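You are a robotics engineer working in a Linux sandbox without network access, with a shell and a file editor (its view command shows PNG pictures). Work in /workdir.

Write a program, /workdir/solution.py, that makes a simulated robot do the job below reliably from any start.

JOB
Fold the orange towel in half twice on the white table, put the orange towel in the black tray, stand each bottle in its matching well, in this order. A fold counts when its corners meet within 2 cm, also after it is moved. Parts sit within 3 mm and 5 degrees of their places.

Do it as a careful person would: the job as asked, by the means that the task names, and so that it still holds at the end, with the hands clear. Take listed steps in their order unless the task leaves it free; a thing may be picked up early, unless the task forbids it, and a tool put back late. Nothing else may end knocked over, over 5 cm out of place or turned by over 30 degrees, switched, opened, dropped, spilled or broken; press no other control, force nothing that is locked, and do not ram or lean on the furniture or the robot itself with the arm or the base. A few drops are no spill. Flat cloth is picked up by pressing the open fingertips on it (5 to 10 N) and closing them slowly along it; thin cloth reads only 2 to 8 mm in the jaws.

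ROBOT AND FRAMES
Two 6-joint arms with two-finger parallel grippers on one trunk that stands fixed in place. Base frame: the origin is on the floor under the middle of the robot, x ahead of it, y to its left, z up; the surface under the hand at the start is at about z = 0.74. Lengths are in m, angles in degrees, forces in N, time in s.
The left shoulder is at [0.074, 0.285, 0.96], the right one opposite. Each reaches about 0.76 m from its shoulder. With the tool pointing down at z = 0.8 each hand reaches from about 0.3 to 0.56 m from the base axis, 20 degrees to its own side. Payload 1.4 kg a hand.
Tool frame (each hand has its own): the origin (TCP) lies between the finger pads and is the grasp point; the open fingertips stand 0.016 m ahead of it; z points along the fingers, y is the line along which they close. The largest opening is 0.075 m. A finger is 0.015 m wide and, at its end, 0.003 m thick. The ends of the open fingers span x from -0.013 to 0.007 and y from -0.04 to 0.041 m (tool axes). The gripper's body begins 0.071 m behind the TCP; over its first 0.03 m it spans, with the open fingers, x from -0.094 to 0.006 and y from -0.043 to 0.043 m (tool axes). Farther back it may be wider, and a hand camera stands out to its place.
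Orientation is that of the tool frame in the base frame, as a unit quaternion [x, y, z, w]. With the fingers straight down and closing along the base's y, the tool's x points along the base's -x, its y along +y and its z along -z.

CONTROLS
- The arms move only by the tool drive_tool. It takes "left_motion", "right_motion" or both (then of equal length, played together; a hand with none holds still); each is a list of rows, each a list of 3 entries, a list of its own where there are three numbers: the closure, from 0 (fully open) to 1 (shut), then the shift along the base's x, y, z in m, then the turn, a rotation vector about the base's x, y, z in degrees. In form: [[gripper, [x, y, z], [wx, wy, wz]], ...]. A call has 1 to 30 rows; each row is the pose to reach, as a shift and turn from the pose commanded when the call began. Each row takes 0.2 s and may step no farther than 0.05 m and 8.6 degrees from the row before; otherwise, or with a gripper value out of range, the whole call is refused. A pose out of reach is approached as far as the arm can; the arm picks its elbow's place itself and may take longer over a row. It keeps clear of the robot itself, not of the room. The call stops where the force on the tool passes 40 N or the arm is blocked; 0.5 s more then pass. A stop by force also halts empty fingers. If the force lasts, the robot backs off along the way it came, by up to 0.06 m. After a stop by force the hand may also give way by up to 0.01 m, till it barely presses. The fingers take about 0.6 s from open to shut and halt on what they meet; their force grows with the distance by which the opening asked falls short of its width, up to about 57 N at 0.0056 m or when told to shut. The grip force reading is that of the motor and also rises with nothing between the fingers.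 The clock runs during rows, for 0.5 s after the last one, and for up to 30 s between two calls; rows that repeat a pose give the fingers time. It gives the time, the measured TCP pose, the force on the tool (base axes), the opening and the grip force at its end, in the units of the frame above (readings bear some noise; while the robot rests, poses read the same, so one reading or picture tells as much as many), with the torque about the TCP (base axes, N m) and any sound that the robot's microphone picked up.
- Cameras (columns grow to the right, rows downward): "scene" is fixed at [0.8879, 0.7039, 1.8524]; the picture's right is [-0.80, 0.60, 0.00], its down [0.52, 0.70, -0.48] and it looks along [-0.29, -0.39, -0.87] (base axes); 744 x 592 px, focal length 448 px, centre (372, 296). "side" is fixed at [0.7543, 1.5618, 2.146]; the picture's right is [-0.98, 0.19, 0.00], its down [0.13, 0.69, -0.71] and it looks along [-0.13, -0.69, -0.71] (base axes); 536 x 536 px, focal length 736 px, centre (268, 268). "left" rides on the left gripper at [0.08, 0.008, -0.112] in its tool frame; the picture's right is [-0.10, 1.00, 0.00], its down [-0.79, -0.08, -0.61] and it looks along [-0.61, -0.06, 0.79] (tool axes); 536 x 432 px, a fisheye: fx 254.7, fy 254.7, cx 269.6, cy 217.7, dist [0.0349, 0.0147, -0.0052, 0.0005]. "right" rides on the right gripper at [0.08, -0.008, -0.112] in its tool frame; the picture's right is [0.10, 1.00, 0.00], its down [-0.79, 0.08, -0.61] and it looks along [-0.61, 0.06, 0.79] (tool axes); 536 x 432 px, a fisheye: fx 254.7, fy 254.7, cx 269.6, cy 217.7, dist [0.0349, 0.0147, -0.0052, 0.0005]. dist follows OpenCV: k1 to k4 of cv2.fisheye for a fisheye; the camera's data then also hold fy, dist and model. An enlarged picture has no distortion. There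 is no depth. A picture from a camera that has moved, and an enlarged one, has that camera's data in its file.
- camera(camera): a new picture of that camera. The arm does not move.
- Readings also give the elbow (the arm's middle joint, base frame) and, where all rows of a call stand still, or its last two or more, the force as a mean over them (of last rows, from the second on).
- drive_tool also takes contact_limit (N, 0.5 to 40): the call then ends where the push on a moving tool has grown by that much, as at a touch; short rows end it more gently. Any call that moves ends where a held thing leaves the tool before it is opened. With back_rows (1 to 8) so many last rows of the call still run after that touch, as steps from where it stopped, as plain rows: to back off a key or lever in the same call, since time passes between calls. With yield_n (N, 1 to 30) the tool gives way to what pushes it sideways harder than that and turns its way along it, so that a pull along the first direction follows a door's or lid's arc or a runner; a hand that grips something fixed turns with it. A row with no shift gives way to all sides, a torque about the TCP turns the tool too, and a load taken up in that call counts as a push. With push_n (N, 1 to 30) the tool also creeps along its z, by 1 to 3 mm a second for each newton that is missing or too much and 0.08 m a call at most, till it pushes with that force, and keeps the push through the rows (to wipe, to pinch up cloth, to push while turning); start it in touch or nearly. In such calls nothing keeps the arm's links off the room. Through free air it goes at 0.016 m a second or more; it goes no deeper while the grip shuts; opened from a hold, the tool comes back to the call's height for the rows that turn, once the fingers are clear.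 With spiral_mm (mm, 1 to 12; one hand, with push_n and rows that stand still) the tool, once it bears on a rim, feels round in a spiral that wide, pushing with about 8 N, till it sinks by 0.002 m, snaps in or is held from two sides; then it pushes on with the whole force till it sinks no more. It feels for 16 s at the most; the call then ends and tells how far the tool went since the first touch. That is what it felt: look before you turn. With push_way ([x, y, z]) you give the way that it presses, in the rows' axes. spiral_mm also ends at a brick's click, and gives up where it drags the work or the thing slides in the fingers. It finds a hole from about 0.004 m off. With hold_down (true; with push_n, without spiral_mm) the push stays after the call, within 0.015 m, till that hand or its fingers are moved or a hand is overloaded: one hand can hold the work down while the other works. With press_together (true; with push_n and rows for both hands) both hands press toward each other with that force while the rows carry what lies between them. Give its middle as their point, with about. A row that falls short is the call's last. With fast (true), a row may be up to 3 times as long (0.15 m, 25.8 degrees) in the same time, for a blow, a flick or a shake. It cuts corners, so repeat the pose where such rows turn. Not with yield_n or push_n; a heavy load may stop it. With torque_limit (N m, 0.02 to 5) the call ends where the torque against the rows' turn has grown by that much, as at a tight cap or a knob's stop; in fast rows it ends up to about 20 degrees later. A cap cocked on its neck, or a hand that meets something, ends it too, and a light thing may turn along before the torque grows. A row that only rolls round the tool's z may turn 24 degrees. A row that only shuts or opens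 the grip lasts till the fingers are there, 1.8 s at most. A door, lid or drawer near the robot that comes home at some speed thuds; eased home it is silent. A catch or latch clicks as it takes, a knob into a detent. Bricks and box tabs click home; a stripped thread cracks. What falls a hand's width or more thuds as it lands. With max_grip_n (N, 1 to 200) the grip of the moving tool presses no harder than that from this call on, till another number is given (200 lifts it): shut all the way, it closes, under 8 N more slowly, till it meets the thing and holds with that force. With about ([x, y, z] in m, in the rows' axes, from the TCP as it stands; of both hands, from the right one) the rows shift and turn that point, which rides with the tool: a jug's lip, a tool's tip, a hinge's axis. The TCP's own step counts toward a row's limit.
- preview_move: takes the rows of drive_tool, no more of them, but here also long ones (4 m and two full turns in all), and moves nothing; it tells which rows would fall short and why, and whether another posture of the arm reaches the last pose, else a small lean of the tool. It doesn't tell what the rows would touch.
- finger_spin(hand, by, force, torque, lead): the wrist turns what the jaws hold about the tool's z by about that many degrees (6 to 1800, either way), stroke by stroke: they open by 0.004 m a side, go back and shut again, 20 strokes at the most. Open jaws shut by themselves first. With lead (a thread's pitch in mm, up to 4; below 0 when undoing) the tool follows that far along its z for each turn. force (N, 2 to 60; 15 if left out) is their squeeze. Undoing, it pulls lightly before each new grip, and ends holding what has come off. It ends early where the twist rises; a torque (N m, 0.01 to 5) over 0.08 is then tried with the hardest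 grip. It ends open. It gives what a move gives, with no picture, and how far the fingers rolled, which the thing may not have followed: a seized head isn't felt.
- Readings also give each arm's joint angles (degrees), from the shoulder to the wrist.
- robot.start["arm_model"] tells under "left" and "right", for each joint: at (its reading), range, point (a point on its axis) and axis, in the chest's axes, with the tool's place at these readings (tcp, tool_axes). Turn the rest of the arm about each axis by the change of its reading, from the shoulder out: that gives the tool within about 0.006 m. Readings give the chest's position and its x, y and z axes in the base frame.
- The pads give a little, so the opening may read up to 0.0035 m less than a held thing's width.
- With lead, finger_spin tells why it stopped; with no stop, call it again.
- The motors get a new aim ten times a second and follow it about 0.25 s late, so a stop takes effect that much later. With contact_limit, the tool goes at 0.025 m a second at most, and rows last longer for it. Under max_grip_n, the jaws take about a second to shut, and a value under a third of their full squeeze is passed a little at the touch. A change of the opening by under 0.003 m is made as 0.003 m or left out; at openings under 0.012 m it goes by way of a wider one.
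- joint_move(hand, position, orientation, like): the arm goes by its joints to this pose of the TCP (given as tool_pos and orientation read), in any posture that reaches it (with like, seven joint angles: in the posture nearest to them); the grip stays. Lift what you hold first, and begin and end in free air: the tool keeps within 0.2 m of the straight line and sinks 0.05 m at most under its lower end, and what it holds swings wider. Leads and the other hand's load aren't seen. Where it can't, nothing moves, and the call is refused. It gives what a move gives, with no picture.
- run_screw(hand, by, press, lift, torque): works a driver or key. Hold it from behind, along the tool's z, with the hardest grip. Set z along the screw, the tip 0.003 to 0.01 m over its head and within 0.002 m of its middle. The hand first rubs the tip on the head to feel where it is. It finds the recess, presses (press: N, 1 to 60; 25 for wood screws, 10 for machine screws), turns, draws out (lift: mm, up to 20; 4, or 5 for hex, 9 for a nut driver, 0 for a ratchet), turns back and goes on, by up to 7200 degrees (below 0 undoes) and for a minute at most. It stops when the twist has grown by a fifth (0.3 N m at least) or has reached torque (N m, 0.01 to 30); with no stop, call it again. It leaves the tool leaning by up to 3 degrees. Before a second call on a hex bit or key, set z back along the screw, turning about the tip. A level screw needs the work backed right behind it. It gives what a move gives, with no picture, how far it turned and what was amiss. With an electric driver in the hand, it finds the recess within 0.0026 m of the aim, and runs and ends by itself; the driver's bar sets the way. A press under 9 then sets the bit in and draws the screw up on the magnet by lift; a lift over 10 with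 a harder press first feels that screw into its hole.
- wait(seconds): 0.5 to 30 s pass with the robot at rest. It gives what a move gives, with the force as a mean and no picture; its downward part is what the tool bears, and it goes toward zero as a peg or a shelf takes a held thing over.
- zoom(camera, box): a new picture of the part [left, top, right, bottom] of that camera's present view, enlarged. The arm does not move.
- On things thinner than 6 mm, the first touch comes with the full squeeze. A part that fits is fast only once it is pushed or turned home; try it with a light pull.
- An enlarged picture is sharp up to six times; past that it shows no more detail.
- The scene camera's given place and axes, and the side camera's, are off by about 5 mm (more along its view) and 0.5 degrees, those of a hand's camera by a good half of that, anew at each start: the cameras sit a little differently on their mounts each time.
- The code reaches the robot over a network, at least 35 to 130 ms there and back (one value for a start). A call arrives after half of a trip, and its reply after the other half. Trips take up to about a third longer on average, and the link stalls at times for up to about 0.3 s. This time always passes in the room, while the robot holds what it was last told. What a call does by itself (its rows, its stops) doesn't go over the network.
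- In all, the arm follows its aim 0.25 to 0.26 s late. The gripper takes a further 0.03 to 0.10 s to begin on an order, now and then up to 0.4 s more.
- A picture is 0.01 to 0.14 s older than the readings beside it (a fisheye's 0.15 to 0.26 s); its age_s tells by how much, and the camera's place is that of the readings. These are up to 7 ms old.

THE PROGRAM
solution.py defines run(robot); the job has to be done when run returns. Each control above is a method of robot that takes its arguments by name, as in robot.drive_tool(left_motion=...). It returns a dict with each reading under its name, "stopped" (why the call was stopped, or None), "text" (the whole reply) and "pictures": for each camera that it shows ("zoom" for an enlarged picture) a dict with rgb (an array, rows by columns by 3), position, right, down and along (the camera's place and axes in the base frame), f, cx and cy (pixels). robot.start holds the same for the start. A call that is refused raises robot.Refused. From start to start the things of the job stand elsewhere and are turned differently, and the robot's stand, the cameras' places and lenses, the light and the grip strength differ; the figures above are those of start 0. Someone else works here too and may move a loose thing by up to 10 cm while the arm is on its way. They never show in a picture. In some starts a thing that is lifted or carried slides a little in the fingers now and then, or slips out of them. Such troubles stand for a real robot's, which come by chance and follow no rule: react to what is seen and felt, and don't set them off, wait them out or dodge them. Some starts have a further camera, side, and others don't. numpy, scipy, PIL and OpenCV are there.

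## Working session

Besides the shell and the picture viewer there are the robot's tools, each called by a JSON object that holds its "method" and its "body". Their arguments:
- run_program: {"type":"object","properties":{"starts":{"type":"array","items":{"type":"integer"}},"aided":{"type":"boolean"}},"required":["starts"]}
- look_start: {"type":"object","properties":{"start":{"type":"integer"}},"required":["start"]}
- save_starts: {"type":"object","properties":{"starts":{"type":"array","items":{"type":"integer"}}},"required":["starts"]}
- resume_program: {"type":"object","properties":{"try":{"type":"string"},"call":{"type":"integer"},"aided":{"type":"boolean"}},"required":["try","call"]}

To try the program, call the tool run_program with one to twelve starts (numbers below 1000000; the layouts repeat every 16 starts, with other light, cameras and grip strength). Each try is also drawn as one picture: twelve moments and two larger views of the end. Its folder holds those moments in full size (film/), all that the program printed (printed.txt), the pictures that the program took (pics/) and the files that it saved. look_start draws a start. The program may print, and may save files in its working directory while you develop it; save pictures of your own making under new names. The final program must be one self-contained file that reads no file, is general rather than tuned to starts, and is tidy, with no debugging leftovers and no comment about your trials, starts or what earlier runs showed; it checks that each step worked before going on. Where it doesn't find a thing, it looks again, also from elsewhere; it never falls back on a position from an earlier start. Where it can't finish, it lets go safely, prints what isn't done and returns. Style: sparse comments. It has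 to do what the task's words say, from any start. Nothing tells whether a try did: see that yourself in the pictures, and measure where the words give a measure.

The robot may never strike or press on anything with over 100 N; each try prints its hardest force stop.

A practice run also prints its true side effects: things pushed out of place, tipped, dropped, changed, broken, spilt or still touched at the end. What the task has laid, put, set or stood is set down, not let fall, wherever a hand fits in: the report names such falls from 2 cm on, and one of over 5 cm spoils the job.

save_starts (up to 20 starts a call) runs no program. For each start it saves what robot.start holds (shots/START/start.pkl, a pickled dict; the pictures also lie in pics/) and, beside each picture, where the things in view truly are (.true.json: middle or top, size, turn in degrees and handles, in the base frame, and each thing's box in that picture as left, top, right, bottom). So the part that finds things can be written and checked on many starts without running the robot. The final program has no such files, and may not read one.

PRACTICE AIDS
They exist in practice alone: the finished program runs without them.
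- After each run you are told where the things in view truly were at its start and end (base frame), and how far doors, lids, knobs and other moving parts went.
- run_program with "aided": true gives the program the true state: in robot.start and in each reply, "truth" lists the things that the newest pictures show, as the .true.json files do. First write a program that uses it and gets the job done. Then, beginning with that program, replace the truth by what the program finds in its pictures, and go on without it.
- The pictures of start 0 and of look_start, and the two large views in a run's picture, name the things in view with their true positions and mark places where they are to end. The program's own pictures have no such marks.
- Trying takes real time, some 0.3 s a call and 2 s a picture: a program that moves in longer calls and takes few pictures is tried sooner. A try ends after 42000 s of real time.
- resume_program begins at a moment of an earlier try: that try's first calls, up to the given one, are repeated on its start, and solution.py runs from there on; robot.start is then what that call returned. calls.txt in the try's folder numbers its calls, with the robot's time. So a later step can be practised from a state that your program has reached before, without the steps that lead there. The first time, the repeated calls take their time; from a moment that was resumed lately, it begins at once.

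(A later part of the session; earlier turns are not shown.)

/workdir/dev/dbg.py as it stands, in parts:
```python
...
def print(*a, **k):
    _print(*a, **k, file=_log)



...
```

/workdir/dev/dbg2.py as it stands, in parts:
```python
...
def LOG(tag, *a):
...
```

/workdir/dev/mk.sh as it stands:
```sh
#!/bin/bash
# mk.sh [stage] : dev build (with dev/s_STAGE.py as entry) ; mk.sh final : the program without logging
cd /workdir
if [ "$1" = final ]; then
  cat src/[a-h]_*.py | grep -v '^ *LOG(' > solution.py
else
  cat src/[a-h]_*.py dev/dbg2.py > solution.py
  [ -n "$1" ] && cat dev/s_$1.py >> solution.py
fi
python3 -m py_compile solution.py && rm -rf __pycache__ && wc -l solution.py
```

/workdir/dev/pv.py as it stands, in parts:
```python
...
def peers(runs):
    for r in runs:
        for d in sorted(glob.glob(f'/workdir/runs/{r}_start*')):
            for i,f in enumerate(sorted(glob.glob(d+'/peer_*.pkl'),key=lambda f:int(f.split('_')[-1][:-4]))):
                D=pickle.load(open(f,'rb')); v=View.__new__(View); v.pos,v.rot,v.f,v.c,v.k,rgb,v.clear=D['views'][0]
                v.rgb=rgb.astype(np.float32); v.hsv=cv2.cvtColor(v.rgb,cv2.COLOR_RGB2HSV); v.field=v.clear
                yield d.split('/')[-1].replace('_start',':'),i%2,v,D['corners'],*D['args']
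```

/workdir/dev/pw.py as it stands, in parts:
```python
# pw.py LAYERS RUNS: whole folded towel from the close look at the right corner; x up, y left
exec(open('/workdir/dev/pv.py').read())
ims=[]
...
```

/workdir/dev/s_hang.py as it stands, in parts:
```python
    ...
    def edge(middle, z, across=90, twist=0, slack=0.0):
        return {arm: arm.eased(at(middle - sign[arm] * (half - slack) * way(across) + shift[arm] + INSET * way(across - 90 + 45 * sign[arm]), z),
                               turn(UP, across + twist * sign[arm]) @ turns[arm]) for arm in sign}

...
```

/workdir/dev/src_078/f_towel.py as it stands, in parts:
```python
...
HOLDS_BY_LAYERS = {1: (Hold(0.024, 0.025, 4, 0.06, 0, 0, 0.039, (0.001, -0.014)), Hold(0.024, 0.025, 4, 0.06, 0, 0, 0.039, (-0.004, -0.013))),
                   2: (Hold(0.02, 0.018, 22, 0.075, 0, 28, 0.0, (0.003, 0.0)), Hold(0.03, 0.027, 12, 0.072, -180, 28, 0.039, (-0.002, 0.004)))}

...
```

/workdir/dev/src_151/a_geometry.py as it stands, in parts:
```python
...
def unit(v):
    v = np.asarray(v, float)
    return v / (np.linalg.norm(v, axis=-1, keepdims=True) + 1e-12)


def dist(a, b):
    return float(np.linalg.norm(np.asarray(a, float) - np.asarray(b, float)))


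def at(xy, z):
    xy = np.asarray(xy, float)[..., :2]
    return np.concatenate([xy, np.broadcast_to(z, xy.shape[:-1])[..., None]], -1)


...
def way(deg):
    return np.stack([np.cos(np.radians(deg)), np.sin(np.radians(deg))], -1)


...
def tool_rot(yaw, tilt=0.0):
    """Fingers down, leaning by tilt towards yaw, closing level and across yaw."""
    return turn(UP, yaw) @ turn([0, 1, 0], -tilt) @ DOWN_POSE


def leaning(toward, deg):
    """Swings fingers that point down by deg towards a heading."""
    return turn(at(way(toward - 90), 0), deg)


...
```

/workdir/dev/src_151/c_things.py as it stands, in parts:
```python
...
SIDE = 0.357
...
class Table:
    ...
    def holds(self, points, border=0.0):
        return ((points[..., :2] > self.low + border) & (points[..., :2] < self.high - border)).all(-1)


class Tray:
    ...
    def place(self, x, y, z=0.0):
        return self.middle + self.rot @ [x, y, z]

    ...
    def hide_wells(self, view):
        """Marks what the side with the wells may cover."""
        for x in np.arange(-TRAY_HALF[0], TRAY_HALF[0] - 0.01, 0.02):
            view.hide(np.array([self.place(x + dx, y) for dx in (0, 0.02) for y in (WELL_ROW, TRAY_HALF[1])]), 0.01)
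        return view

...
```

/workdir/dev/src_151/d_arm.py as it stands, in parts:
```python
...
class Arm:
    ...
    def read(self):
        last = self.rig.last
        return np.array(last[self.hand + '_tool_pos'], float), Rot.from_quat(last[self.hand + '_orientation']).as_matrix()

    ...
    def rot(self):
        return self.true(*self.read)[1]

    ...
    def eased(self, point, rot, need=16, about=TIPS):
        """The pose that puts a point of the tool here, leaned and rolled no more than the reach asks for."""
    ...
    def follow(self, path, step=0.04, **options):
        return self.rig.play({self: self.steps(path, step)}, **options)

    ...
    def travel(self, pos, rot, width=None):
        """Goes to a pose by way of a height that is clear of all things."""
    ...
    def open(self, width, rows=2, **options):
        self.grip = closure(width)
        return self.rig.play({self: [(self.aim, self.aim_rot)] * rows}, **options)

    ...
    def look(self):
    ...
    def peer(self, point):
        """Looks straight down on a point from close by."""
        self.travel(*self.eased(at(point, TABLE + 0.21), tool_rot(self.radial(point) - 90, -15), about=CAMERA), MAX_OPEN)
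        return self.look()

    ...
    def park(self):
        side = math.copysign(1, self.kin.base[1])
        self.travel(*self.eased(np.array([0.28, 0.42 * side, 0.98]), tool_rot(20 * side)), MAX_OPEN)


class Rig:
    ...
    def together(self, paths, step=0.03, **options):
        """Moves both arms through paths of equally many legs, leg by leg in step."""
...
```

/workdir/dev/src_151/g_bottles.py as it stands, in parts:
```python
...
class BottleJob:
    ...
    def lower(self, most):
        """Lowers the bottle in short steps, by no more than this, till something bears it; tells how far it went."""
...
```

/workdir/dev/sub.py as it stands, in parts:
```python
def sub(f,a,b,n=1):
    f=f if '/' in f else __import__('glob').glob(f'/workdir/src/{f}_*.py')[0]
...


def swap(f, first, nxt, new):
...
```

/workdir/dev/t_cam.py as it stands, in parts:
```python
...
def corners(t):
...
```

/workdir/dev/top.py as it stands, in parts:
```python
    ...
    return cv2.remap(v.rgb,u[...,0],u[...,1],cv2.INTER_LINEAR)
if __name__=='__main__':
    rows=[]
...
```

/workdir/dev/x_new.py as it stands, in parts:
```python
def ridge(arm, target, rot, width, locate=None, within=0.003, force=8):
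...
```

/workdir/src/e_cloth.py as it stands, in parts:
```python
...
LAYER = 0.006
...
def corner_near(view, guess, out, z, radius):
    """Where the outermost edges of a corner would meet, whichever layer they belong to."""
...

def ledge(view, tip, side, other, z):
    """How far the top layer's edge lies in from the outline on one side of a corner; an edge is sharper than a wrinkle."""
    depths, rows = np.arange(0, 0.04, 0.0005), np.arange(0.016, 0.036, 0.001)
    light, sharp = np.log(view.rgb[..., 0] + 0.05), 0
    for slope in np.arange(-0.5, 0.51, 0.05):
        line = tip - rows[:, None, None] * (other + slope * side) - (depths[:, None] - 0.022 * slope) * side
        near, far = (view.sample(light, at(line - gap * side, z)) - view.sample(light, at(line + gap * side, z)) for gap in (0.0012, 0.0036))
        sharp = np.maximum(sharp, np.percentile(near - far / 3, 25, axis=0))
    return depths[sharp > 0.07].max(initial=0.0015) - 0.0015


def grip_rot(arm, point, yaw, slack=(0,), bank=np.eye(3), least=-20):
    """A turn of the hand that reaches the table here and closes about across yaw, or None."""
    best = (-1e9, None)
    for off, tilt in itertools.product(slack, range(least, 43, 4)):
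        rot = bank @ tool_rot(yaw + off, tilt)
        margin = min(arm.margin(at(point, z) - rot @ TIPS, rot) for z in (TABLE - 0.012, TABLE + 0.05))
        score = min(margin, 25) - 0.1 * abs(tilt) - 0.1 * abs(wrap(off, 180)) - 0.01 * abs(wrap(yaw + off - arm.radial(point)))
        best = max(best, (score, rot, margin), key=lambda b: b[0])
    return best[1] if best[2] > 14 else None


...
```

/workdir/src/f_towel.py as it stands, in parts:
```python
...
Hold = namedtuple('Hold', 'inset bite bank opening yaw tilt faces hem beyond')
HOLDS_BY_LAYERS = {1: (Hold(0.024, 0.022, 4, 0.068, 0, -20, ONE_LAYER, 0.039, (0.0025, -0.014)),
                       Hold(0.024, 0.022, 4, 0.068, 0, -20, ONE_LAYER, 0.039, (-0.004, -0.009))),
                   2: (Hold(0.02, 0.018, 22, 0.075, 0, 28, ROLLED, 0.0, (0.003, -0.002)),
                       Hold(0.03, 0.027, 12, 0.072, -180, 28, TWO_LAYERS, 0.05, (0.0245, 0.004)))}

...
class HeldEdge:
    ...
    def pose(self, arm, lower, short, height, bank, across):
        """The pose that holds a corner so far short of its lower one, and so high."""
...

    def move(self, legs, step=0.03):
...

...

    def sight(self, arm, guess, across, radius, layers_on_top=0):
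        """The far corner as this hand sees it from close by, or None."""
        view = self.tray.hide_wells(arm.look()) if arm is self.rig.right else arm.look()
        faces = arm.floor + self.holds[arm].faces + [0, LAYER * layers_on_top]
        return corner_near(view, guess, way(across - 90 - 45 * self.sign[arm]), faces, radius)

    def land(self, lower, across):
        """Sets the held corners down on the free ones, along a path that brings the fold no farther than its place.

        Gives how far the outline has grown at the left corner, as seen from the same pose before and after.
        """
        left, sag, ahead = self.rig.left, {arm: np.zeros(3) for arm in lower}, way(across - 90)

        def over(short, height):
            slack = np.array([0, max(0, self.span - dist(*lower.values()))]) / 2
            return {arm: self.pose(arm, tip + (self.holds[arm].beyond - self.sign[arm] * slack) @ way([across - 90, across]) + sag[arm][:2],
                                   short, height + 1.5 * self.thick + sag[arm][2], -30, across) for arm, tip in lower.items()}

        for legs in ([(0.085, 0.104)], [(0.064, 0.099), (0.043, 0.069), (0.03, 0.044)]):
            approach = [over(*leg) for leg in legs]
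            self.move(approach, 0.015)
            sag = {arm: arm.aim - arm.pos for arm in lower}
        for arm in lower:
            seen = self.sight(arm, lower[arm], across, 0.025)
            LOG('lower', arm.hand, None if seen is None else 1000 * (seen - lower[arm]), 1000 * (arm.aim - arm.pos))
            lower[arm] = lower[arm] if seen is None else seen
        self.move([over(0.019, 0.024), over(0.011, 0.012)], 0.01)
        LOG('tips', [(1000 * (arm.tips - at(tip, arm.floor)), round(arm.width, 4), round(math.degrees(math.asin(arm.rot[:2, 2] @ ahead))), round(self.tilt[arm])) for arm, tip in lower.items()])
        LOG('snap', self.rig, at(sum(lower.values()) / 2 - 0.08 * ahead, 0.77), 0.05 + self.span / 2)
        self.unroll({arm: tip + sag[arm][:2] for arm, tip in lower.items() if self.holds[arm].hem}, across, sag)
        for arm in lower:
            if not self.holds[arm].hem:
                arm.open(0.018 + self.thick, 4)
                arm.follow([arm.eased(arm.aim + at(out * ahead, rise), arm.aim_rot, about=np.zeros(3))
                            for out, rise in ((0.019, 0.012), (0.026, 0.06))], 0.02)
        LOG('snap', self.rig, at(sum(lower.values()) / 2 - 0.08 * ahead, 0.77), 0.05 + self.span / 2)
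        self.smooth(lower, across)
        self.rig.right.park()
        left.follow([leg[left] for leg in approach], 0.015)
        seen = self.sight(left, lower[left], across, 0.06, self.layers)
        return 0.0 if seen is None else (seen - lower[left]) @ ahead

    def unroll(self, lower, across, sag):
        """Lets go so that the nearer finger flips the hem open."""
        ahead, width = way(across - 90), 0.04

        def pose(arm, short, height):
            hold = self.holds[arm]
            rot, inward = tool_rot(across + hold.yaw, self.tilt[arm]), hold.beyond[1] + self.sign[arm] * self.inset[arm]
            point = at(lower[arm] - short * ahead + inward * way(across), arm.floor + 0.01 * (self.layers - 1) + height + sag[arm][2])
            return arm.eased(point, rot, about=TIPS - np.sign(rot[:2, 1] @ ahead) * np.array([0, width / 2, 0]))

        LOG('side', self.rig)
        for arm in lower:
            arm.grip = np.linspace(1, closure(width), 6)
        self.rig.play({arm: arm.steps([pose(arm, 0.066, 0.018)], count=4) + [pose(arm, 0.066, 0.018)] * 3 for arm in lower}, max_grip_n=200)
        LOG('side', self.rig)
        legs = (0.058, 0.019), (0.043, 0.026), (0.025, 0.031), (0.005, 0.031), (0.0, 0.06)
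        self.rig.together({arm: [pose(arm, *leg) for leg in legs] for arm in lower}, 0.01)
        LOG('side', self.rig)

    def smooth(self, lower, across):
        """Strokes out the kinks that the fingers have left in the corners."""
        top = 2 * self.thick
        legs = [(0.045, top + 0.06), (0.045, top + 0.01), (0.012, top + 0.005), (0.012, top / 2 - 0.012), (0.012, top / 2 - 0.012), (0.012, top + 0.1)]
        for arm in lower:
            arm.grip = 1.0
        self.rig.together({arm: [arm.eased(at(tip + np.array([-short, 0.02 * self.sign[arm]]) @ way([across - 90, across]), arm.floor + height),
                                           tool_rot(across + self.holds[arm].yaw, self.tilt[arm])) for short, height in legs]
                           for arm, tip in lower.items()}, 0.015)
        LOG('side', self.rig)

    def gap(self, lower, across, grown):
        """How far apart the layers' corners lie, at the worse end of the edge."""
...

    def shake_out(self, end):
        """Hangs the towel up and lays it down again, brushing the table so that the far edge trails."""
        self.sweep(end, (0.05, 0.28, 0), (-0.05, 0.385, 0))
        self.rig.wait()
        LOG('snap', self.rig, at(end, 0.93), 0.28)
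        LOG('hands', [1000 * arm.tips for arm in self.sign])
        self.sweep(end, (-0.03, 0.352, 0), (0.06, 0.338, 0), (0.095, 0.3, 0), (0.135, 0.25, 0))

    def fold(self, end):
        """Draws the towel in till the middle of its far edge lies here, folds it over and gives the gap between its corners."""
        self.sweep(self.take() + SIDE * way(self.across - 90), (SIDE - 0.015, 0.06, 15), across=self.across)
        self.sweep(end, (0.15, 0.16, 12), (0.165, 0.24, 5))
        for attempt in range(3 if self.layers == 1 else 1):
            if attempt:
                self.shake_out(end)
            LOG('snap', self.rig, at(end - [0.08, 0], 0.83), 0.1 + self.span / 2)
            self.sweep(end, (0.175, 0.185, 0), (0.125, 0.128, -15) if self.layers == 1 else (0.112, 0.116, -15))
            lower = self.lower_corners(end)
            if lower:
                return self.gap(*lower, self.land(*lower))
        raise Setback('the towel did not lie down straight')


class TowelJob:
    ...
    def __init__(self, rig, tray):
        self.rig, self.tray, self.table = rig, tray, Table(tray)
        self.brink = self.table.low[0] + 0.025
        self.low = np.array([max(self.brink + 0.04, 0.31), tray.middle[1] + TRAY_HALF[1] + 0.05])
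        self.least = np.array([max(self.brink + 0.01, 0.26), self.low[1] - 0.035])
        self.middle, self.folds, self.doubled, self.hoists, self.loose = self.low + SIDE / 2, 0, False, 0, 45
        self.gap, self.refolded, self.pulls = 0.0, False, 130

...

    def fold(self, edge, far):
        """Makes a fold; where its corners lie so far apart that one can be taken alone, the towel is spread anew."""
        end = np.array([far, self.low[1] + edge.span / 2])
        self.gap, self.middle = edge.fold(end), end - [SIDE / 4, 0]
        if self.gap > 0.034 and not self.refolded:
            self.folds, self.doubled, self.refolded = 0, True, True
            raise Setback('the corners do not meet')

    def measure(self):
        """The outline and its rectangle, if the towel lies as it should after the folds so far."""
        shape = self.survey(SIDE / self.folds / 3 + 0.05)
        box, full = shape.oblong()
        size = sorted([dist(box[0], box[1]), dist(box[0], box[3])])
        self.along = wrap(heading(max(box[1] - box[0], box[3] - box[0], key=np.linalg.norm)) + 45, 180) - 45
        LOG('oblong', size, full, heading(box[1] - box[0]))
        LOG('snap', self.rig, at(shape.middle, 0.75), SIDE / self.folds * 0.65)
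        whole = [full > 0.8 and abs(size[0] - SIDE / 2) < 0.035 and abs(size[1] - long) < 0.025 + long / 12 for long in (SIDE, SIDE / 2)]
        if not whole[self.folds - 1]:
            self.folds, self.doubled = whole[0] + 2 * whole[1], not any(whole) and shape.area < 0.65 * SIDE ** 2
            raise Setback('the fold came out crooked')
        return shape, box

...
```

View /tmp/m.png

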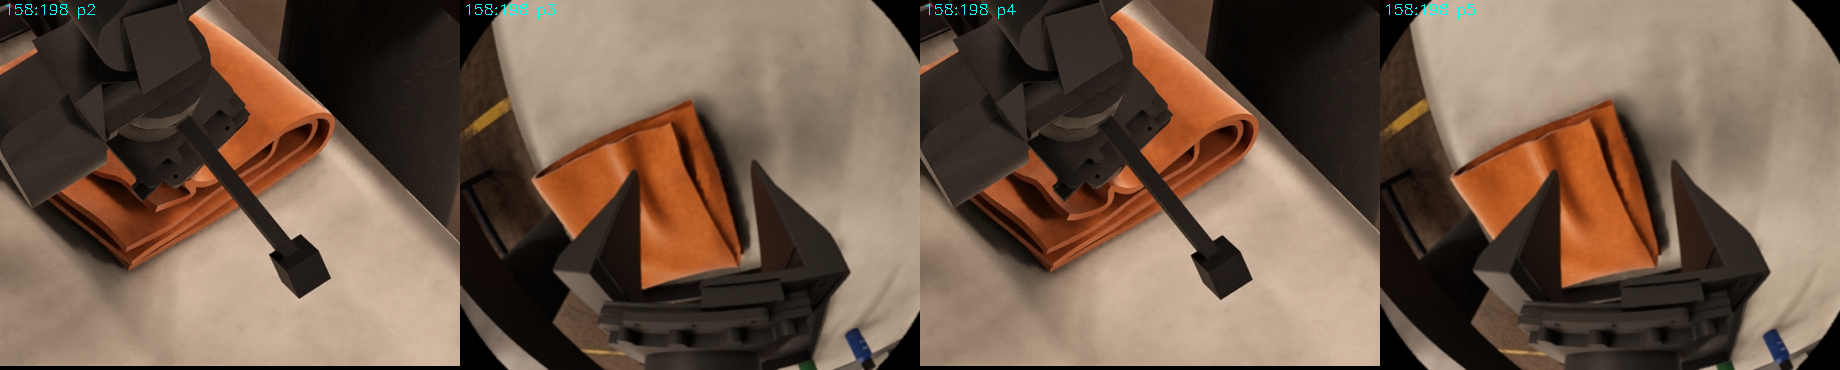

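```bash
cd /workdir && cat > dev/f6.py <<'EOF'
import sys,glob,re,ast,numpy as np
np.set_printoptions(precision=0,suppress=True,linewidth=200)
rows=[]
num=lambda s:[float(x) for x in re.findall(r'-?\d+\.?\d*',s)]
for r in sys.argv[1:]:
  for d in glob.glob(f'/workdir/runs/{r}_start*'):
    L=open(d+'/log.txt').read(); s=int(d.split('start')[-1])
    if 'stage fold1' not in L: continue
    tray=num(re.findall(r'offsets .*',L)[0])[12:14]
    P=L.split('stage fold1')[1].split('stage ')[0]
    S=[num(x) for x in re.findall(r'\] snap (\(.*)',P)]
    if len(S)<4: continue
    ins=num(re.findall(r'insets (.*)',P)[0]); tips=num(re.findall(r'\] tips (.*)',P)[0]); edge=num(re.findall(r'\] edge (.*)',P)[-1])
    lo=[num(x) for x in re.findall(r'\] lower \w+ (.*)',P)]
    f=lambda v:' '.join(f'{x:3.0f}' for x in v)
    land,fin=[num(x) for x in re.findall(r'\] snap (\(.*)',P.split('] tips')[1])][:2]
    try:
      eR=1000*np.array(lo[-4][2:4])+lo[-2][:2]-np.array(land[:2]); eL=1000*np.array(lo[-3][2:4])+lo[-1][:2]-np.array(land[6:8])
    except Exception: eR=eL=[0,0]
    rows.append((s%16,s,f"{s%16:2} {r}:{s} tray {f(tray)} ins {f(1000*np.array(ins[:3]))} acr {ins[3]:3.0f} edge {edge[0]*1000:.0f} {edge[1]:.0f} | seenerr {f(eR)} {f(eL)} | land {f(land[3:5])} {f(land[9:11])} | fin {f(fin[3:5])} {f(fin[9:11])}"))
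for r in sorted(rows): print(r[2])
EOF
python3 dev/f6.py 145 146 147 151
```

```text
 0 145:160 tray 374 -127 ins  27  23 350 acr  84 edge 354 92 | seenerr   4  -2   4   1 | land -48  -3 -51 -15 | fin  -8  -1   3 -17
 0 146:176 tray 374 -127 ins  24  22 346 acr  82 edge 348 91 | seenerr   5   1   9  -1 | land -48 -11 -49 -19 | fin   3 -15   5 -16
 0 147:192 tray 373 -125 ins  27  22 343 acr  86 edge 346 91 | seenerr -3113 -5398  97 1556 | land -51 -11 -49 -10 | fin  -2 -16   9 -14
 0 151:208 tray 374 -128 ins  26  22 348 acr  99 edge 351 91 | seenerr  -0  -2  10  -1 | land -50  -2 -47 -14 | fin   5  11   9 -18
 1 145:161 tray 417 -130 ins  27  22 358 acr  85 edge 352 96 | seenerr   2  -3  -5  -1 | land -46 -16 -45 -36 | fin  -2 -10  11 -23
 1 146:177 tray 416 -130 ins  27  22 348 acr  98 edge 353 90 | seenerr  -2  -3   0  -4 | land -53  -7 -51 -13 | fin  -7 -15   9 -19
 1 147:193 tray 417 -129 ins  26  22 357 acr  90 edge 350 92 | seenerr -1149 -2489 -3740 -1341 | land -49  -9 -50 -10 | fin  -7  -7  -2 -10
 1 151:193 tray 417 -129 ins  25  22 346 acr  93 edge 352 91 | seenerr  -5  -1   5  -2 | land -51 -10 -42 -16 | fin  -2 -11  12 -14
 2 145:162 tray 318 -22 ins  26  22 347 acr  83 edge 359 88 | seenerr  -1  11 -19  10 | land -46  -3 -54 -16 | fin  -3  -1   0 -10
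 2 146:178 tray 315 -22 ins  26  21 345 acr  93 edge 351 90 | seenerr  -4  19 -15   9 | land -46  -6 -58  -4 | fin   1  -2   0  -7
 2 147:194 tray 315 -22 ins  28  21 347 acr  95 edge 358 91 | seenerr 601 -1453 -1132 1463 | land -47   3 -52  -8 | fin  12   0  -6  -4
 2 151:210 tray 314 -21 ins  27  21 352 acr  98 edge 357 90 | seenerr  -9  14 -18   9 | land -52  -3 -57 -12 | fin   0   1   2  -8
 3 145:163 tray 419 -117 ins  26  23 349 acr  90 edge 354 90 | seenerr   5  13 -22  14 | land -44  -7 -52  -9 | fin  -1  -6  -2 -11
 3 146:179 tray 421 -113 ins  26  21 351 acr  91 edge 354 90 | seenerr  -2  17 -22  18 | land -47  -7 -51 -13 | fin  -1  -7  -2 -14
 3 151:195 tray 420 -116 ins  26  22 352 acr  90 edge 354 90 | seenerr   1  12 -21  15 | land -47 -10 -48 -13 | fin  -2  -8  -1 -16
 4 145:164 tray 475 -170 ins  26  22 358 acr  96 edge 351 91 | seenerr   4   4 -12   7 | land -49 -15 -55 -16 | fin  -1  -9  -5 -16
 4 146:180 tray 476 -170 ins  28  21 357 acr  78 edge 356 91 | seenerr   4   6 -11  10 | land -51  -8 -53 -13 | fin  -4  -6   2 -14
 4 151:196 tray 474 -173 ins  27  21 358 acr  82 edge 358 92 | seenerr   7   5  -8  10 | land -47  -9 -48 -16 | fin   0  -5   2 -18
 5 145:165 tray 323 -168 ins  23  25 351 acr  95 edge 349 89 | seenerr  -3  18 -14   9 | land -48  -6 -51  -8 | fin  -5  -5 -14 -11
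 5 146:181 tray 327 -172 ins  24  22 356 acr  95 edge 355 92 | seenerr   5  10 -14  13 | land -47 -10 -49 -16 | fin  -2  -7   1 -17
 5 151:197 tray 326 -170 ins  25  21 354 acr  94 edge 354 91 | seenerr   3  13 -15  12 | land -47  -8 -52 -13 | fin  -1  -9   1 -16
 6 145:166 tray 412 -131 ins  26  22 352 acr  95 edge 350 92 | seenerr  -5   2 -11  -2 | land -49  -9 -49 -13 | fin  -1  -6   0 -13
 6 147:182 tray 414 -127 ins  23  22 353 acr  99 edge 353 91 | seenerr -2627 -5190 1558 752 | land -50   6 -48 -15 | fin   9  -4   4 -12
 6 151:198 tray 410 -130 ins  25  21 349 acr  94 edge 348 92 | seenerr  -3   3 -10  -3 | land -43 -14 -49 -15 | fin   1  -9   2 -16
 7 145:167 tray 366 -74 ins  27  22 359 acr  95 edge 355 92 | seenerr  -4   3 -10   9 | land -50  -3 -49 -14 | fin  -7   0   2 -13
 7 147:183 tray 367 -75 ins  28  22 359 acr  96 edge 352 90 | seenerr -5164 -2821 -6232 -880 | land  54   1 -53 -12 | fin  -1   1  -5 -11
 7 151:199 tray 366 -76 ins  27  21 357 acr  91 edge 352 90 | seenerr  -3   3  -9   6 | land -52   2 -50 -14 | fin -59  -6 -61 -11
 8 145:168 tray 416 -27 ins  28  22 346 acr  89 edge 349 89 | seenerr  -5   7  -7  -2 | land -52  -2 -55 -10 | fin   3   3  -5  -9
 8 146:184 tray 416 -27 ins  28  21 345 acr  81 edge 352 91 | seenerr  -5  13  -8   1 | land -48  -9 -48 -19 | fin  -1  -2  -1  -6
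 8 147:200 tray 417 -27 ins  26  23 330 acr  92 edge 354 91 | seenerr 648 -13158 362 14659 | land -53 -12 -45 -19 | fin   4  14   8 -25
 8 151:216 tray 416 -28 ins  28  21 345 acr  83 edge 354 92 | seenerr  -2   8  -6  -0 | land -48 -10 -50 -20 | fin   0  -4  -3  -8
 9 145:169 tray 463 -178 ins  22  22 335 acr  87 edge 345 90 | seenerr  -7   3 -11   0 | land -49 -11 -50 -12 | fin  -2  -8   3 -13
 9 147:185 tray 461 -180 ins  25  22 345 acr  86 edge 349 90 | seenerr -783 -3342 -1093 2504 | land -45 -12 -52  -9 | fin  -1  -5  -3  -8
 9 151:201 tray 462 -182 ins  29  21 347 acr  70 edge 358 91 | seenerr  -8  -5  -4  -3 | land -55  -6 -45 -18 | fin -64 -12 -53 -15
10 145:170 tray 322 -29 ins  27  22 355 acr  94 edge 351 92 | seenerr   8   6  -2   0 | land -46  -5 -48 -11 | fin  -1   1   2 -11
10 146:186 tray 320 -25 ins  28  24 344 acr  91 edge 355 90 | seenerr  -5  -2   1  -1 | land -53  -5 -48 -19 | fin  -8  -8   0 -18
10 147:202 tray 326 -29 ins  26  21 355 acr  90 edge 348 92 | seenerr 1390 1311 -2326 353 | land -43  -8 -58 -12 | fin   1  -3  -3  -9
11 145:171 tray 478 -75 ins  28  22 358 acr  92 edge 347 92 | seenerr   2  -0   2   5 | land -56  -7 -57 -12 | fin -13  -4   1 -17
11 151:203 tray 482 -74 ins  26  22 350 acr  86 edge 350 93 | seenerr   9   6   3   9 | land -48  -9 -51 -12 | fin   2  -6   4  -9
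12 146:172 tray 473 -60 ins  26  22 340 acr  91 edge 360 94 | seenerr  -3  21 -34  30 | land -52 -10 -58  -8 | fin   2   3   0 -11
12 147:188 tray 473 -58 ins  25  22 351 acr  97 edge 350 93 | seenerr -2410 -2004 -524 -482 | land -50 -15 -53 -15 | fin  -1 -10   0 -15
13 146:173 tray 482 -173 ins  25  22 359 acr  78 edge 355 90 | seenerr  10   4  -4   9 | land -52  -7 -57 -12 | fin  -5  -9   4 -17
13 147:189 tray 480 -170 ins  25  23 347 acr  95 edge 348 91 | seenerr -482 -9644 -100 7104 | land -47 -14 -50 -18 | fin   3  -5  -3 -16
14 146:174 tray 485 -74 ins  26  22 354 acr  88 edge 349 93 | seenerr  16   8   3   9 | land -48  -9 -52  -8 | fin  -1  -2  -7 -13
14 147:190 tray 485 -73 ins  27  22 352 acr  90 edge 356 91 | seenerr -4494 -4115 -804 1115 | land -54   0 -53 -13 | fin   4  -1  -2  -9
15 146:175 tray 365 -74 ins  27  22 358 acr  89 edge 348 93 | seenerr  -1   5 -25  10 | land -45  -7 -69 -18 | fin  -6  -2  -9 -13
15 147:191 tray 365 -73 ins  28  21 356 acr  95 edge 354 92 | seenerr 1658 859 -2142 -3399 | land -48  -4 -51 -15 | fin  -7  -1  -6 -14
15 151:207 tray 365 -74 ins  29  22 349 acr  95 edge 356 92 | seenerr  -8   9 -20   8 | land -52  -4 -50 -12 | fin -11  -2  -2 -11
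```

```bash
cd /workdir && cat > dev/f7.py <<'EOF'
import sys,glob,re,ast,numpy as np,itertools
np.set_printoptions(precision=2,suppress=True,linewidth=200)
num=lambda s:[float(x) for x in re.findall(r'-?\d+\.?\d*',s)]
rows=[]
for r in sys.argv[1:]:
  for d in glob.glob(f'/workdir/runs/{r}_start*'):
    L=open(d+'/log.txt').read(); s=int(d.split('start')[-1])
    if 'stage take2' not in L or (r,s) in (('151',199),): continue
    part=L.split('stage take2')[1]; P=part.split('stage ')[0].split('do not meet')[0]
    if '] tips' not in P: continue
    raws=lambda s:[np.array(ast.literal_eval(x),float) for x in re.findall(r'raw (.*)',s)]
    pre=raws(L[:L.index(part)])[-1]
    far=np.argsort(-pre[:,0]); f=far[:2][np.argsort(pre[far[:2],2])]; n=far[2:][np.argsort(-pre[far[2:],2])]; o=[*f,*n]
    R=raws(part.split('] tips')[1])[2]
    A=(R[o][1:,:2]-R[o[0],:2])
    sh=num(re.findall(r'shut left (.*)',P)[-1]); shr=num(re.findall(r'shut right (.*)',P)[-1]); t=num(re.findall(r'\] tips (.*)',P)[0]); ins=num(re.findall(r'insets (.*)',P)[0]); e=num(re.findall(r'\] edge (.*)',P)[0])
    tl=num(re.findall(r'touch left (.*)',P)[-1])
    ob=num(re.findall(r'oblong (.*)',L[:L.index(part)])[-1])
    F=dict(a0=pre[o[1],0]-pre[o[0],0],bc0=pre[o[2],0]-pre[o[3],0],bcy=pre[o[2],1]-pre[o[3],1],shx=sh[0],shy=sh[1],shrx=shr[0],miss=tl[1],w=1000*num(re.findall(r'held left (.*)',P)[-1])[0],w2=1000*t[9],tx=t[6],ty=t[7],tz=t[8],rx=t[0],ry=t[1],bank=t[10],span=1000*ins[2],edge=1000*e[0],acr=e[1],long=1000*ob[1])
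    rows.append((s%16,f'{r}:{s}',A.ravel(),F))
rows.sort(key=lambda r:r[2][2])
K=list(rows[0][3]); print(' '*33+' '.join(f'{k:>4}' for k in K))
for l,n,A,F in rows: print(f'{l:2} {n} '+''.join(f'{x:4.0f}' if i%2==0 else f'{x:3.0f}' for i,x in enumerate(A))+' '+' '.join(f'{F[k]:4.0f}' for k in K))
X=np.array([[r[3][k] for k in K] for r in rows]); Y=np.array([r[2] for r in rows])
for j,nm in ((2,'b'),(3,'by'),(5,'cy'),(0,'a')):
  y=Y[:,j]; print(nm,'sd',y.std().round(1),' '.join(f'{k} {np.corrcoef(X[:,i],y)[0,1]:.2f}' for i,k in enumerate(K) if abs(np.corrcoef(X[:,i],y)[0,1])>.3))
  for m in (2,3):
    best=[]
    for c in itertools.combinations(range(3,len(K)),m):
      M=np.c_[X[:,c]-X[:,c].mean(0),np.ones(len(y))]; w=np.linalg.lstsq(M,y,rcond=None)[0]; best.append(((y-M@w).std().round(1),[K[i] for i in c],w))
    print('  ',sorted(best,key=lambda b:b[0])[:2])
EOF
python3 dev/f7.py 145 146 147 151
```

```text
                                   a0  bc0  bcy  shx  shy shrx miss    w   w2   tx   ty   tz   rx   ry bank span edge  acr long
15 147:191    4 -4  -1  1  -7  3    3   13   -1   10   -0    9   -2    6    6  -41  -27   21  -12   27  -24  178  172   91  363
15 151:207    4 -7  -1  0  -9  1    4   10    2    6   -1    8   -0    6    6  -37  -29   22  -13   27  -26  172  182   95  370
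 6 151:198    0  3   1 -2 -36-11    9   15    2    7   -2   10    1    5    4  -36  -29   21  -15   23  -26  169  174   94  365
 0 145:160    6 -3   2  2  -4 -3    4   15    3   11   -5    6    1    6    6  -35  -33   19   -6   26  -25  176  187  100  367
 7 145:167    5 -4   2  2  -3  0    2   13    4   10   -6    9   -0    6    6  -34  -34   20   -8   29  -25  173  183   98  361
 1 147:193    7 -5   3 -3  -8 -3    9    9   -1    7   -1   10   -0   11   11  -37  -31   22  -14   27  -26  170  177   96  371
 4 146:180    9 -3   4  2   2 -2    7   14    2    9   -6   10   -0    6    6  -37  -32   21   -4   32  -21  168  171   94  366
 3 151:195    7 -1   4 -1 -19 -4    9   15    0    8   -1   10    2    9    6  -38  -27   21  -12   28  -24  175  174   91  372
 7 147:183    3  3   5 -1  -3  3    1   10   -5    9   -3    9   -0    6    6  -39  -28   21  -13   23  -25  181  161   96  372
12 146:172    0  3   6  6  -3  6   -2   11    3   10    0    9    2    6    6  -34  -29   20   -3   27  -19  154  154   97  367
11 145:171    9 -8   7 -1   2 -8    5   18    3   10   -5    8   -1    6    6  -32  -38   22   -9   31  -18  159  184  102  372
 3 146:179    7  2   7  1  -1  5    7   13   -2    6   -2   12    2    6    6  -39  -27   21   -4   29  -24  173  167   92  369
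 2 151:210    2  2   7 -4  -7  1    0    8    2   11   -1    6   -1   10   10  -34  -29   22  -12   26  -18  174  165   92  377
 9 145:169    7  4   8  1   2 -4    7   12    3   10   -6   10   -0    6    6  -35  -32   21   -6   31  -23  159  162   95  364
 5 145:165    8 -3   8 -9   3 -3    6   11  -13   10   -4   12   -0    6    6  -40  -28   20   -4   28  -26  172  166   92  368
 3 145:163    5  2   8  4  -7 -4    6   11   -2    8   -1   13    1    6    6  -39  -27   21   -2   28  -23  176  173   89  366
 2 145:162    2  2   8 -1  -5  4    2   10    1    8   -1    9    3    7    7  -40  -26   21   -3   28  -18  176  171   90  367
13 147:189    4  6   8  0  -2 -3    5   15   -1   14   -5   10   -2    7    6  -39  -29   22  -14   29  -18  161  165   92  366
14 147:190   -1  9   8  5  -6  8    2    8   -2   10    0   10    1    8    8  -36  -29   22  -11   26  -16  171  163   96  372
 4 145:164    8  2   9 -1   0  1    8   15   -3   14   -5   14    2    6    6  -35  -32   22   -3   29  -22  174  175   97  362
15 146:175    3 -3   9 -6   0  3    3   11   -9    8   -1   10    1    6    6  -32  -30   19   -7   30  -25  176  182   98  367
 6 145:166    7  1  10  0   5 -3    6   12    3    9   -3   11    0    6    6  -36  -30   21   -6   29  -25  171  167   94  371
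 4 151:196    7  1  10 -2   3 -7    5   17    3   12   -6    7    1    6    6  -33  -35   22  -14   28  -23  166  176   97  365
10 145:170    1  0  11 -8   0 -5    0   10    1    8    0    5    0    7    6  -35  -30   22   -6   31  -19  172  173   93  364
 6 147:182    8  5  11  3   3 -2    8   15    5    9   -2   11   -1   13    6  -36  -33   25  -16   30  -24  162  163   94  372
11 151:203    4  5  11  0  -4  5    4    9    2    7   -1    7    1   11   10  -35  -29   22  -12   25  -14  169  172   93  364
 5 146:181    9  0  12 -3   8 -9    8   16    2   11   -4    8   -2    6    6  -36  -32   19   -6   31  -25  168  174   94  370
 8 146:184    2  2  12 -6  -3 -3    1    7   -1    7   -0    9   -1   12   12  -35  -29   21   -4   30  -19  174  170   93  370
12 147:188   11  0  12 -5   4 -3   12   15    1    6   -1    8    2    6    6  -40  -29   21  -11   27  -15  159  172   92  369
10 147:202    4  6  12 -4  -2  4    2    9   -4    6   -1    9    1   11   10  -38  -26   21  -12   23  -19  180  164   92  377
 5 151:197    9  1  12 -5   5-11    9   16    1   13   -5    8   -3    6    6  -36  -31   21  -11   27  -26  167  169   92  368
 8 151:216    3  5  12 -4  -1  5    4    7   -2    8    1    9    1   10    7  -35  -27   23   -9   24  -19  176  167   93  370
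 1 145:161   11 -2  14  4  12-17   11   22   17   12   -3    9    0    6    6  -35  -32   21   -7   35  -24  161  171   93  364
 8 147:200    6  6  14 -1   1  3    9   11   -2   13    1    7   -2    6    6  -39  -28   22  -12   25  -19  163  157   94  380
10 146:186   11 -5  15 -9   7 -6    9   18    2   10   -2    8   -2    6    6  -38  -33   22   -9   32  -20  163  172   94  378
14 146:174    2  3  15 -1   5  5    2   12   -6   12    2   11   -1    7    6  -36  -24   22    1   24  -14  172  174   93  368
 2 146:178    1  5  16  4   6  5    1    8    2    8   -2    8   -0   10   10  -38  -22   21   -4   19  -20  174  167   92  369
 0 147:192   14 -2  16 -2   6-11   16   14    9   12   -5    5    1    6    6  -40  -32   21  -13   26  -25  158  173   93  369
13 146:173   11 -2  17  2  10 -9   10   16    3   10   -7   13   -0    6    6  -36  -32   22   -6   30  -21  166  171   95  366
 1 146:177   15 -6  17  3  11-10   17   19    9   14   -4    6   -1    6    6  -37  -33   21   -4   29  -25  160  164   94  371
 2 147:194   10 -1  17-13   3-12   17   15    1   15   -4    9    1    6    6  -36  -36   21  -16   31  -21  162  179   97  375
 0 151:208   13 -3  19 -6  13-16   12   18    8   15   -4    5   -1    6    6  -33  -34   20  -13   28  -25  161  177   95  369
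 9 147:185    3  4  21 -1   0  2    4    7   -4   10   -8    3    2    6    6  -37  -34   23  -13   22  -24  168  167   95  362
 1 151:193   12 -3  23  2  11-11   12   15   11   15   -7    6   -1    6    6  -32  -35   21  -13   29  -25  158  173   94  374
 8 145:168   -2  9  24  2  -2  7   -2    8   -6    7    0    5    2    9    7  -37  -26   21   -2   22  -20  177  155   95  376
 0 146:176   12  4  31  0  22 -6   14   16    6    8   -2    5   -0    6    6  -36  -31   23   -9   26  -25  156  172   95  368
b sd 6.6 a0 0.36 shrx -0.45 span -0.41
   [(np.float64(5.5), ['shrx', 'span'], array([-1.03, -0.3 , 10.78])), (np.float64(5.6), ['shrx', 'edge'], array([-1.24, -0.22, 10.78]))]
   [(np.float64(5.2), ['shrx', 'rx', 'span'], array([-1.25,  0.43, -0.33, 10.78])), (np.float64(5.3), ['shrx', 'tz', 'rx'], array([-1.48,  1.89,  0.48, 10.78]))]
by sd 4.0 bcy 0.31
   [(np.float64(3.6), ['edge', 'long'], array([-0.21, -0.32, -1.2 ])), (np.float64(3.7), ['rx', 'edge'], array([ 0.2 , -0.13, -1.2 ]))]
   [(np.float64(3.5), ['rx', 'edge', 'long'], array([ 0.13, -0.19, -0.29, -1.2 ])), (np.float64(3.5), ['edge', 'acr', 'long'], array([-0.24,  0.25, -0.33, -1.2 ]))]
cy sd 6.3 a0 -0.73 bc0 -0.77 bcy -0.63 shx -0.48 shy 0.53 miss 0.30 w 0.35 w2 0.33 ty 0.64 ry -0.53 bank 0.45 span 0.54 edge -0.38
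   [(np.float64(4.0), ['ty', 'acr'], array([ 1.86,  1.34, -2.5 ])), (np.float64(4.5), ['bank', 'span'], array([ 0.82,  0.49, -2.5 ]))]
   [(np.float64(3.8), ['ty', 'bank', 'acr'], array([ 1.69,  0.4 ,  1.27, -2.5 ])), (np.float64(3.9), ['w', 'ty', 'acr'], array([ 0.56,  1.76,  1.35, -2.5 ]))]
a sd 4.1 a0 0.87 bc0 0.75 bcy 0.54 shx 0.46 shy -0.54 miss -0.30 w -0.31 w2 -0.31 ty -0.60 ry 0.49 bank -0.37 span -0.59
   [(np.float64(2.8), ['ty', 'acr'], array([-1.17, -0.87,  6.15])), (np.float64(2.9), ['tx', 'ty'], array([-0.84, -1.08,  6.15]))]
   [(np.float64(2.7), ['tx', 'ty', 'span'], array([-0.75, -0.82, -0.19,  6.15])), (np.float64(2.7), ['tx', 'ty', 'acr'], array([-0.51, -1.26, -0.65,  6.15]))]
```

```bash
cd /workdir && cat dev/sub.py dev/pv.py && python3 - <<'EOF'
exec(open('dev/sub.py').read())
sub('f',"0.039, (0.0025, -0.014))","0.039, (0.0025, -0.013))")
sub('f',"0.039, (-0.004, -0.009))","0.039, (-0.004, -0.008))")
sub('f',"0.0, (0.003, -0.002))","0.0, (0.003, 0.0))")
sub('f',"0.05, (0.0245, 0.004))","0.05, (0.0225, 0.006))")
swap('f',"    def sight(self","    def unroll(",'''    def land(self, lower, across):
        """Sets the held corners down on the free ones, along a path that brings the fold no farther than its place."""
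        sag, ahead = {arm: np.zeros(3) for arm in lower}, way(across - 90)

        def over(short, height):
            slack = np.array([0, max(0, self.span - dist(*lower.values()))]) / 2
            return {arm: self.pose(arm, tip + (self.holds[arm].beyond - self.sign[arm] * slack) @ way([across - 90, across]) + sag[arm][:2],
                                   short, height + 1.5 * self.thick + sag[arm][2], -30, across) for arm, tip in lower.items()}

        for legs in ([(0.085, 0.104)], [(0.064, 0.099), (0.043, 0.069), (0.03, 0.044)]):
            self.move([over(*leg) for leg in legs], 0.015)
            sag = {arm: arm.aim - arm.pos for arm in lower}
        for arm, sign in self.sign.items():
            view = self.tray.hide_wells(arm.look()) if arm is self.rig.right else arm.look()
            seen = corner_near(view, lower[arm], way(across - 90 - 45 * sign), arm.floor + self.holds[arm].faces, 0.025)
            LOG('lower', arm.hand, None if seen is None else 1000 * (seen - lower[arm]), 1000 * (arm.aim - arm.pos))
            lower[arm] = lower[arm] if seen is None else seen
        self.move([over(0.019, 0.024), over(0.011, 0.012)], 0.01)
        LOG('tips', [(1000 * (arm.tips - at(tip, arm.floor)), round(arm.width, 4), round(math.degrees(math.asin(arm.rot[:2, 2] @ ahead))), round(self.tilt[arm])) for arm, tip in lower.items()])
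        LOG('snap', self.rig, at(sum(lower.values()) / 2 - 0.08 * ahead, 0.77), 0.05 + self.span / 2)
        self.unroll({arm: tip + sag[arm][:2] for arm, tip in lower.items() if self.holds[arm].hem}, across, sag)
        for arm in lower:
            if not self.holds[arm].hem:
                arm.open(0.018 + self.thick, 4)
                arm.follow([arm.eased(arm.aim + at(out * ahead, rise), arm.aim_rot, about=np.zeros(3))
                            for out, rise in ((0.019, 0.012), (0.026, 0.06))], 0.02)
        LOG('snap', self.rig, at(sum(lower.values()) / 2 - 0.08 * ahead, 0.77), 0.05 + self.span / 2)

''')
swap('f',"    def smooth(self","    def shake_out(",'''    def stroking(self, arm, tip, short, height, bank, across):
        point = at(tip + np.array([-short, 0.02 * self.sign[arm]]) @ way([across - 90, across]), arm.floor + height)
        return arm.eased(point, leaning(across - 90, bank) @ tool_rot(across + self.holds[arm].yaw, self.tilt[arm]))

    def smooth(self, corners, across):
        """Strokes out the kinks that the fingers have left in the corners."""
        top = 2 * self.thick
        legs = [(0.045, top + 0.06), (0.045, top + 0.01), (0.012, top + 0.005)] + [(0.012, top / 2 - 0.012)] * 2 + [(0.012, top + 0.1)]
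        for arm in corners:
            arm.grip = 1.0
        self.rig.together({arm: [self.stroking(arm, tip, *leg, 0, across) for leg in legs] for arm, tip in corners.items()}, 0.015)

    def iron(self, corners, across):
        """Runs the shut fingers close over the top layer and out to its corners, which opens a hem or drives out a ridge."""
        top = 0.011 * self.layers + 0.005
        for arm in reversed(corners):
            arm.travel(*self.stroking(arm, corners[arm], 0.125, top + 0.05, -25, across), 0)
        for legs in ([(0.115, 0.02)], [(0.11, 0), (0.035, 0), (0.015, 0.006), (0, 0.012), (0, 0.1)]):
            sag = {arm: arm.aim - arm.pos for arm in corners}
            self.rig.together({arm: [self.stroking(arm, tip + sag[arm][:2], short, top + rise + sag[arm][2], -25, across) for short, rise in legs]
                               for arm, tip in corners.items()}, 0.008)

    def ledges(self, corners, across):
        """How far the top layer ends short of the outline, ahead and aside, at each of these corners; their places are updated."""
        left, ledges = self.rig.left, np.zeros((len(corners), 2))
        z = left.floor + 2 * LAYER * self.layers
        self.rig.right.park()
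        for i, arm in enumerate(corners):
            view, sides = left.peer(corners[arm]), way([across - 90, across - 90 - 90 * self.sign[arm]])
            LOG('view', 'peer', view, corners[arm], across - 90 - 45 * self.sign[arm], self.layers, left.floor)
            tip = corner_near(view, corners[arm], unit(sides.sum(0)), [z, z], 0.07)
            if tip is not None:
                corners[arm], ledges[i] = tip, [ledge(view, tip, *pair, z) for pair in (sides, sides[::-1])]
        LOG('gap', 1000 * ledges.ravel())
        return ledges

    def neaten(self, corners, across):
        """Smooths the loose corners, irons them while they fall short, and gives the gap that is left between the layers."""
        self.smooth(corners, across)
        loose = {arm: tip for arm, tip in corners.items() if self.holds[arm].hem}
        for left in (2, 1, 0):
            ledges = self.ledges(loose, across)
            if ledges[:, 0].max() < 0.009 + 0.004 * self.layers or not left:
                return np.linalg.norm(ledges, axis=1).max()
            self.iron(loose, across)

''')
sub('f',"                return self.gap(*lower, self.land(*lower))","                self.land(*lower)\n                return self.neaten(*lower)")
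sub('f',"self.gap, self.refolded, self.pulls = 0.0, False, 130","self.gap, self.pulls = 0.0, 70")
swap('f',"    def fold(self, edge, far)","    def measure(",'''    def fold(self, edge, far):
        end = np.array([far, self.low[1] + edge.span / 2])
        self.gap, self.middle = edge.fold(end), end - [SIDE / 4, 0]

''')
EOF
sed -i "/LOG('side'/d" src/f_towel.py; bash dev/mk.sh
cat > /tmp/t.py <<'EOF'
exec(open('/workdir/dev/pv.py').read().split("if __name__")[0])
import inspect
src=open('/workdir/src/e_cloth.py').read(); s=src[src.index('def ledge'):src.index('def grip_rot')]
exec(s.replace('def ledge','def ledge2').replace('np.arange(0, 0.04,','np.arange(0, 0.05,'))
for name,i,v,C,tip,out,layers,floor in peers(['147','151']):
    if layers==2 and i==0: continue
    z=floor+.012*layers; sides=way([out+45,out-45] if i==0 else [out-45,out+45])
    t=corner_near(v,tip,way(out),[z,z],.07)
    if t is None: print(name,'none'); continue
    a=[1000*ledge(v,t,*p,z) for p in (sides,sides[::-1])]; b=[1000*ledge2(v,t,*p,z) for p in (sides,sides[::-1])]
    if max(a[0],b[0])>9+4*layers-2 or a!=b: print(name,layers,i,np.round(a),np.round(b))
EOF
python3 /tmp/t.py
```

```text
def sub(f,a,b,n=1):
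    f=f if '/' in f else __import__('glob').glob(f'/workdir/src/{f}_*.py')[0]
    s=open(f).read(); assert s.count(a)>=1,(f,a); open(f,'w').write(s.replace(a,b) if n==0 else s.replace(a,b,n))


def swap(f, first, nxt, new):
    f=__import__('glob').glob(f'/workdir/src/{f}_*.py')[0]
    s=open(f).read(); a=s.index(first); b=s.index(nxt,a+1) if nxt else len(s)
    open(f,'w').write(s[:a]+new+s[b:])
# helpers for the close looks at the corners
exec(open('/workdir/dev/off.py').read())
def peers(runs):
    for r in runs:
        for d in sorted(glob.glob(f'/workdir/runs/{r}_start*')):
            for i,f in enumerate(sorted(glob.glob(d+'/peer_*.pkl'),key=lambda f:int(f.split('_')[-1][:-4]))):
                D=pickle.load(open(f,'rb')); v=View.__new__(View); v.pos,v.rot,v.f,v.c,v.k,rgb,v.clear=D['views'][0]
                v.rgb=rgb.astype(np.float32); v.hsv=cv2.cvtColor(v.rgb,cv2.COLOR_RGB2HSV); v.field=v.clear
                yield d.split('/')[-1].replace('_start',':'),i%2,v,D['corners'],*D['args']
2187 solution.py
147:185 2 1 [22.  0.] [22.  0.]
147:185 2 1 [20.  0.] [20.  0.]
151:195 2 1 [26.  0.] [26.  0.]
151:198 2 1 [36.  2.] [36.  2.]
151:199 1 0 [30.  0.] [30.  0.]
151:199 1 1 [34.  0.] [34.  0.]
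151:199 2 1 [28.  0.] [28.  0.]
151:201 1 0 [38.  0.] [38.  0.]
151:201 1 1 [24.  0.] [24.  0.]
151:203 2 1 [15.  0.] [15.  0.]
151:207 1 0 [12.  0.] [12.  0.]
```

```bash
cd /workdir && sed -i 's/np.arange(0, 0.04, 0.0005)/np.arange(0, 0.05, 0.0005)/' src/e_cloth.py && bash dev/mk.sh && cp -r src dev/src_159
```

```text
2187 solution.py
```

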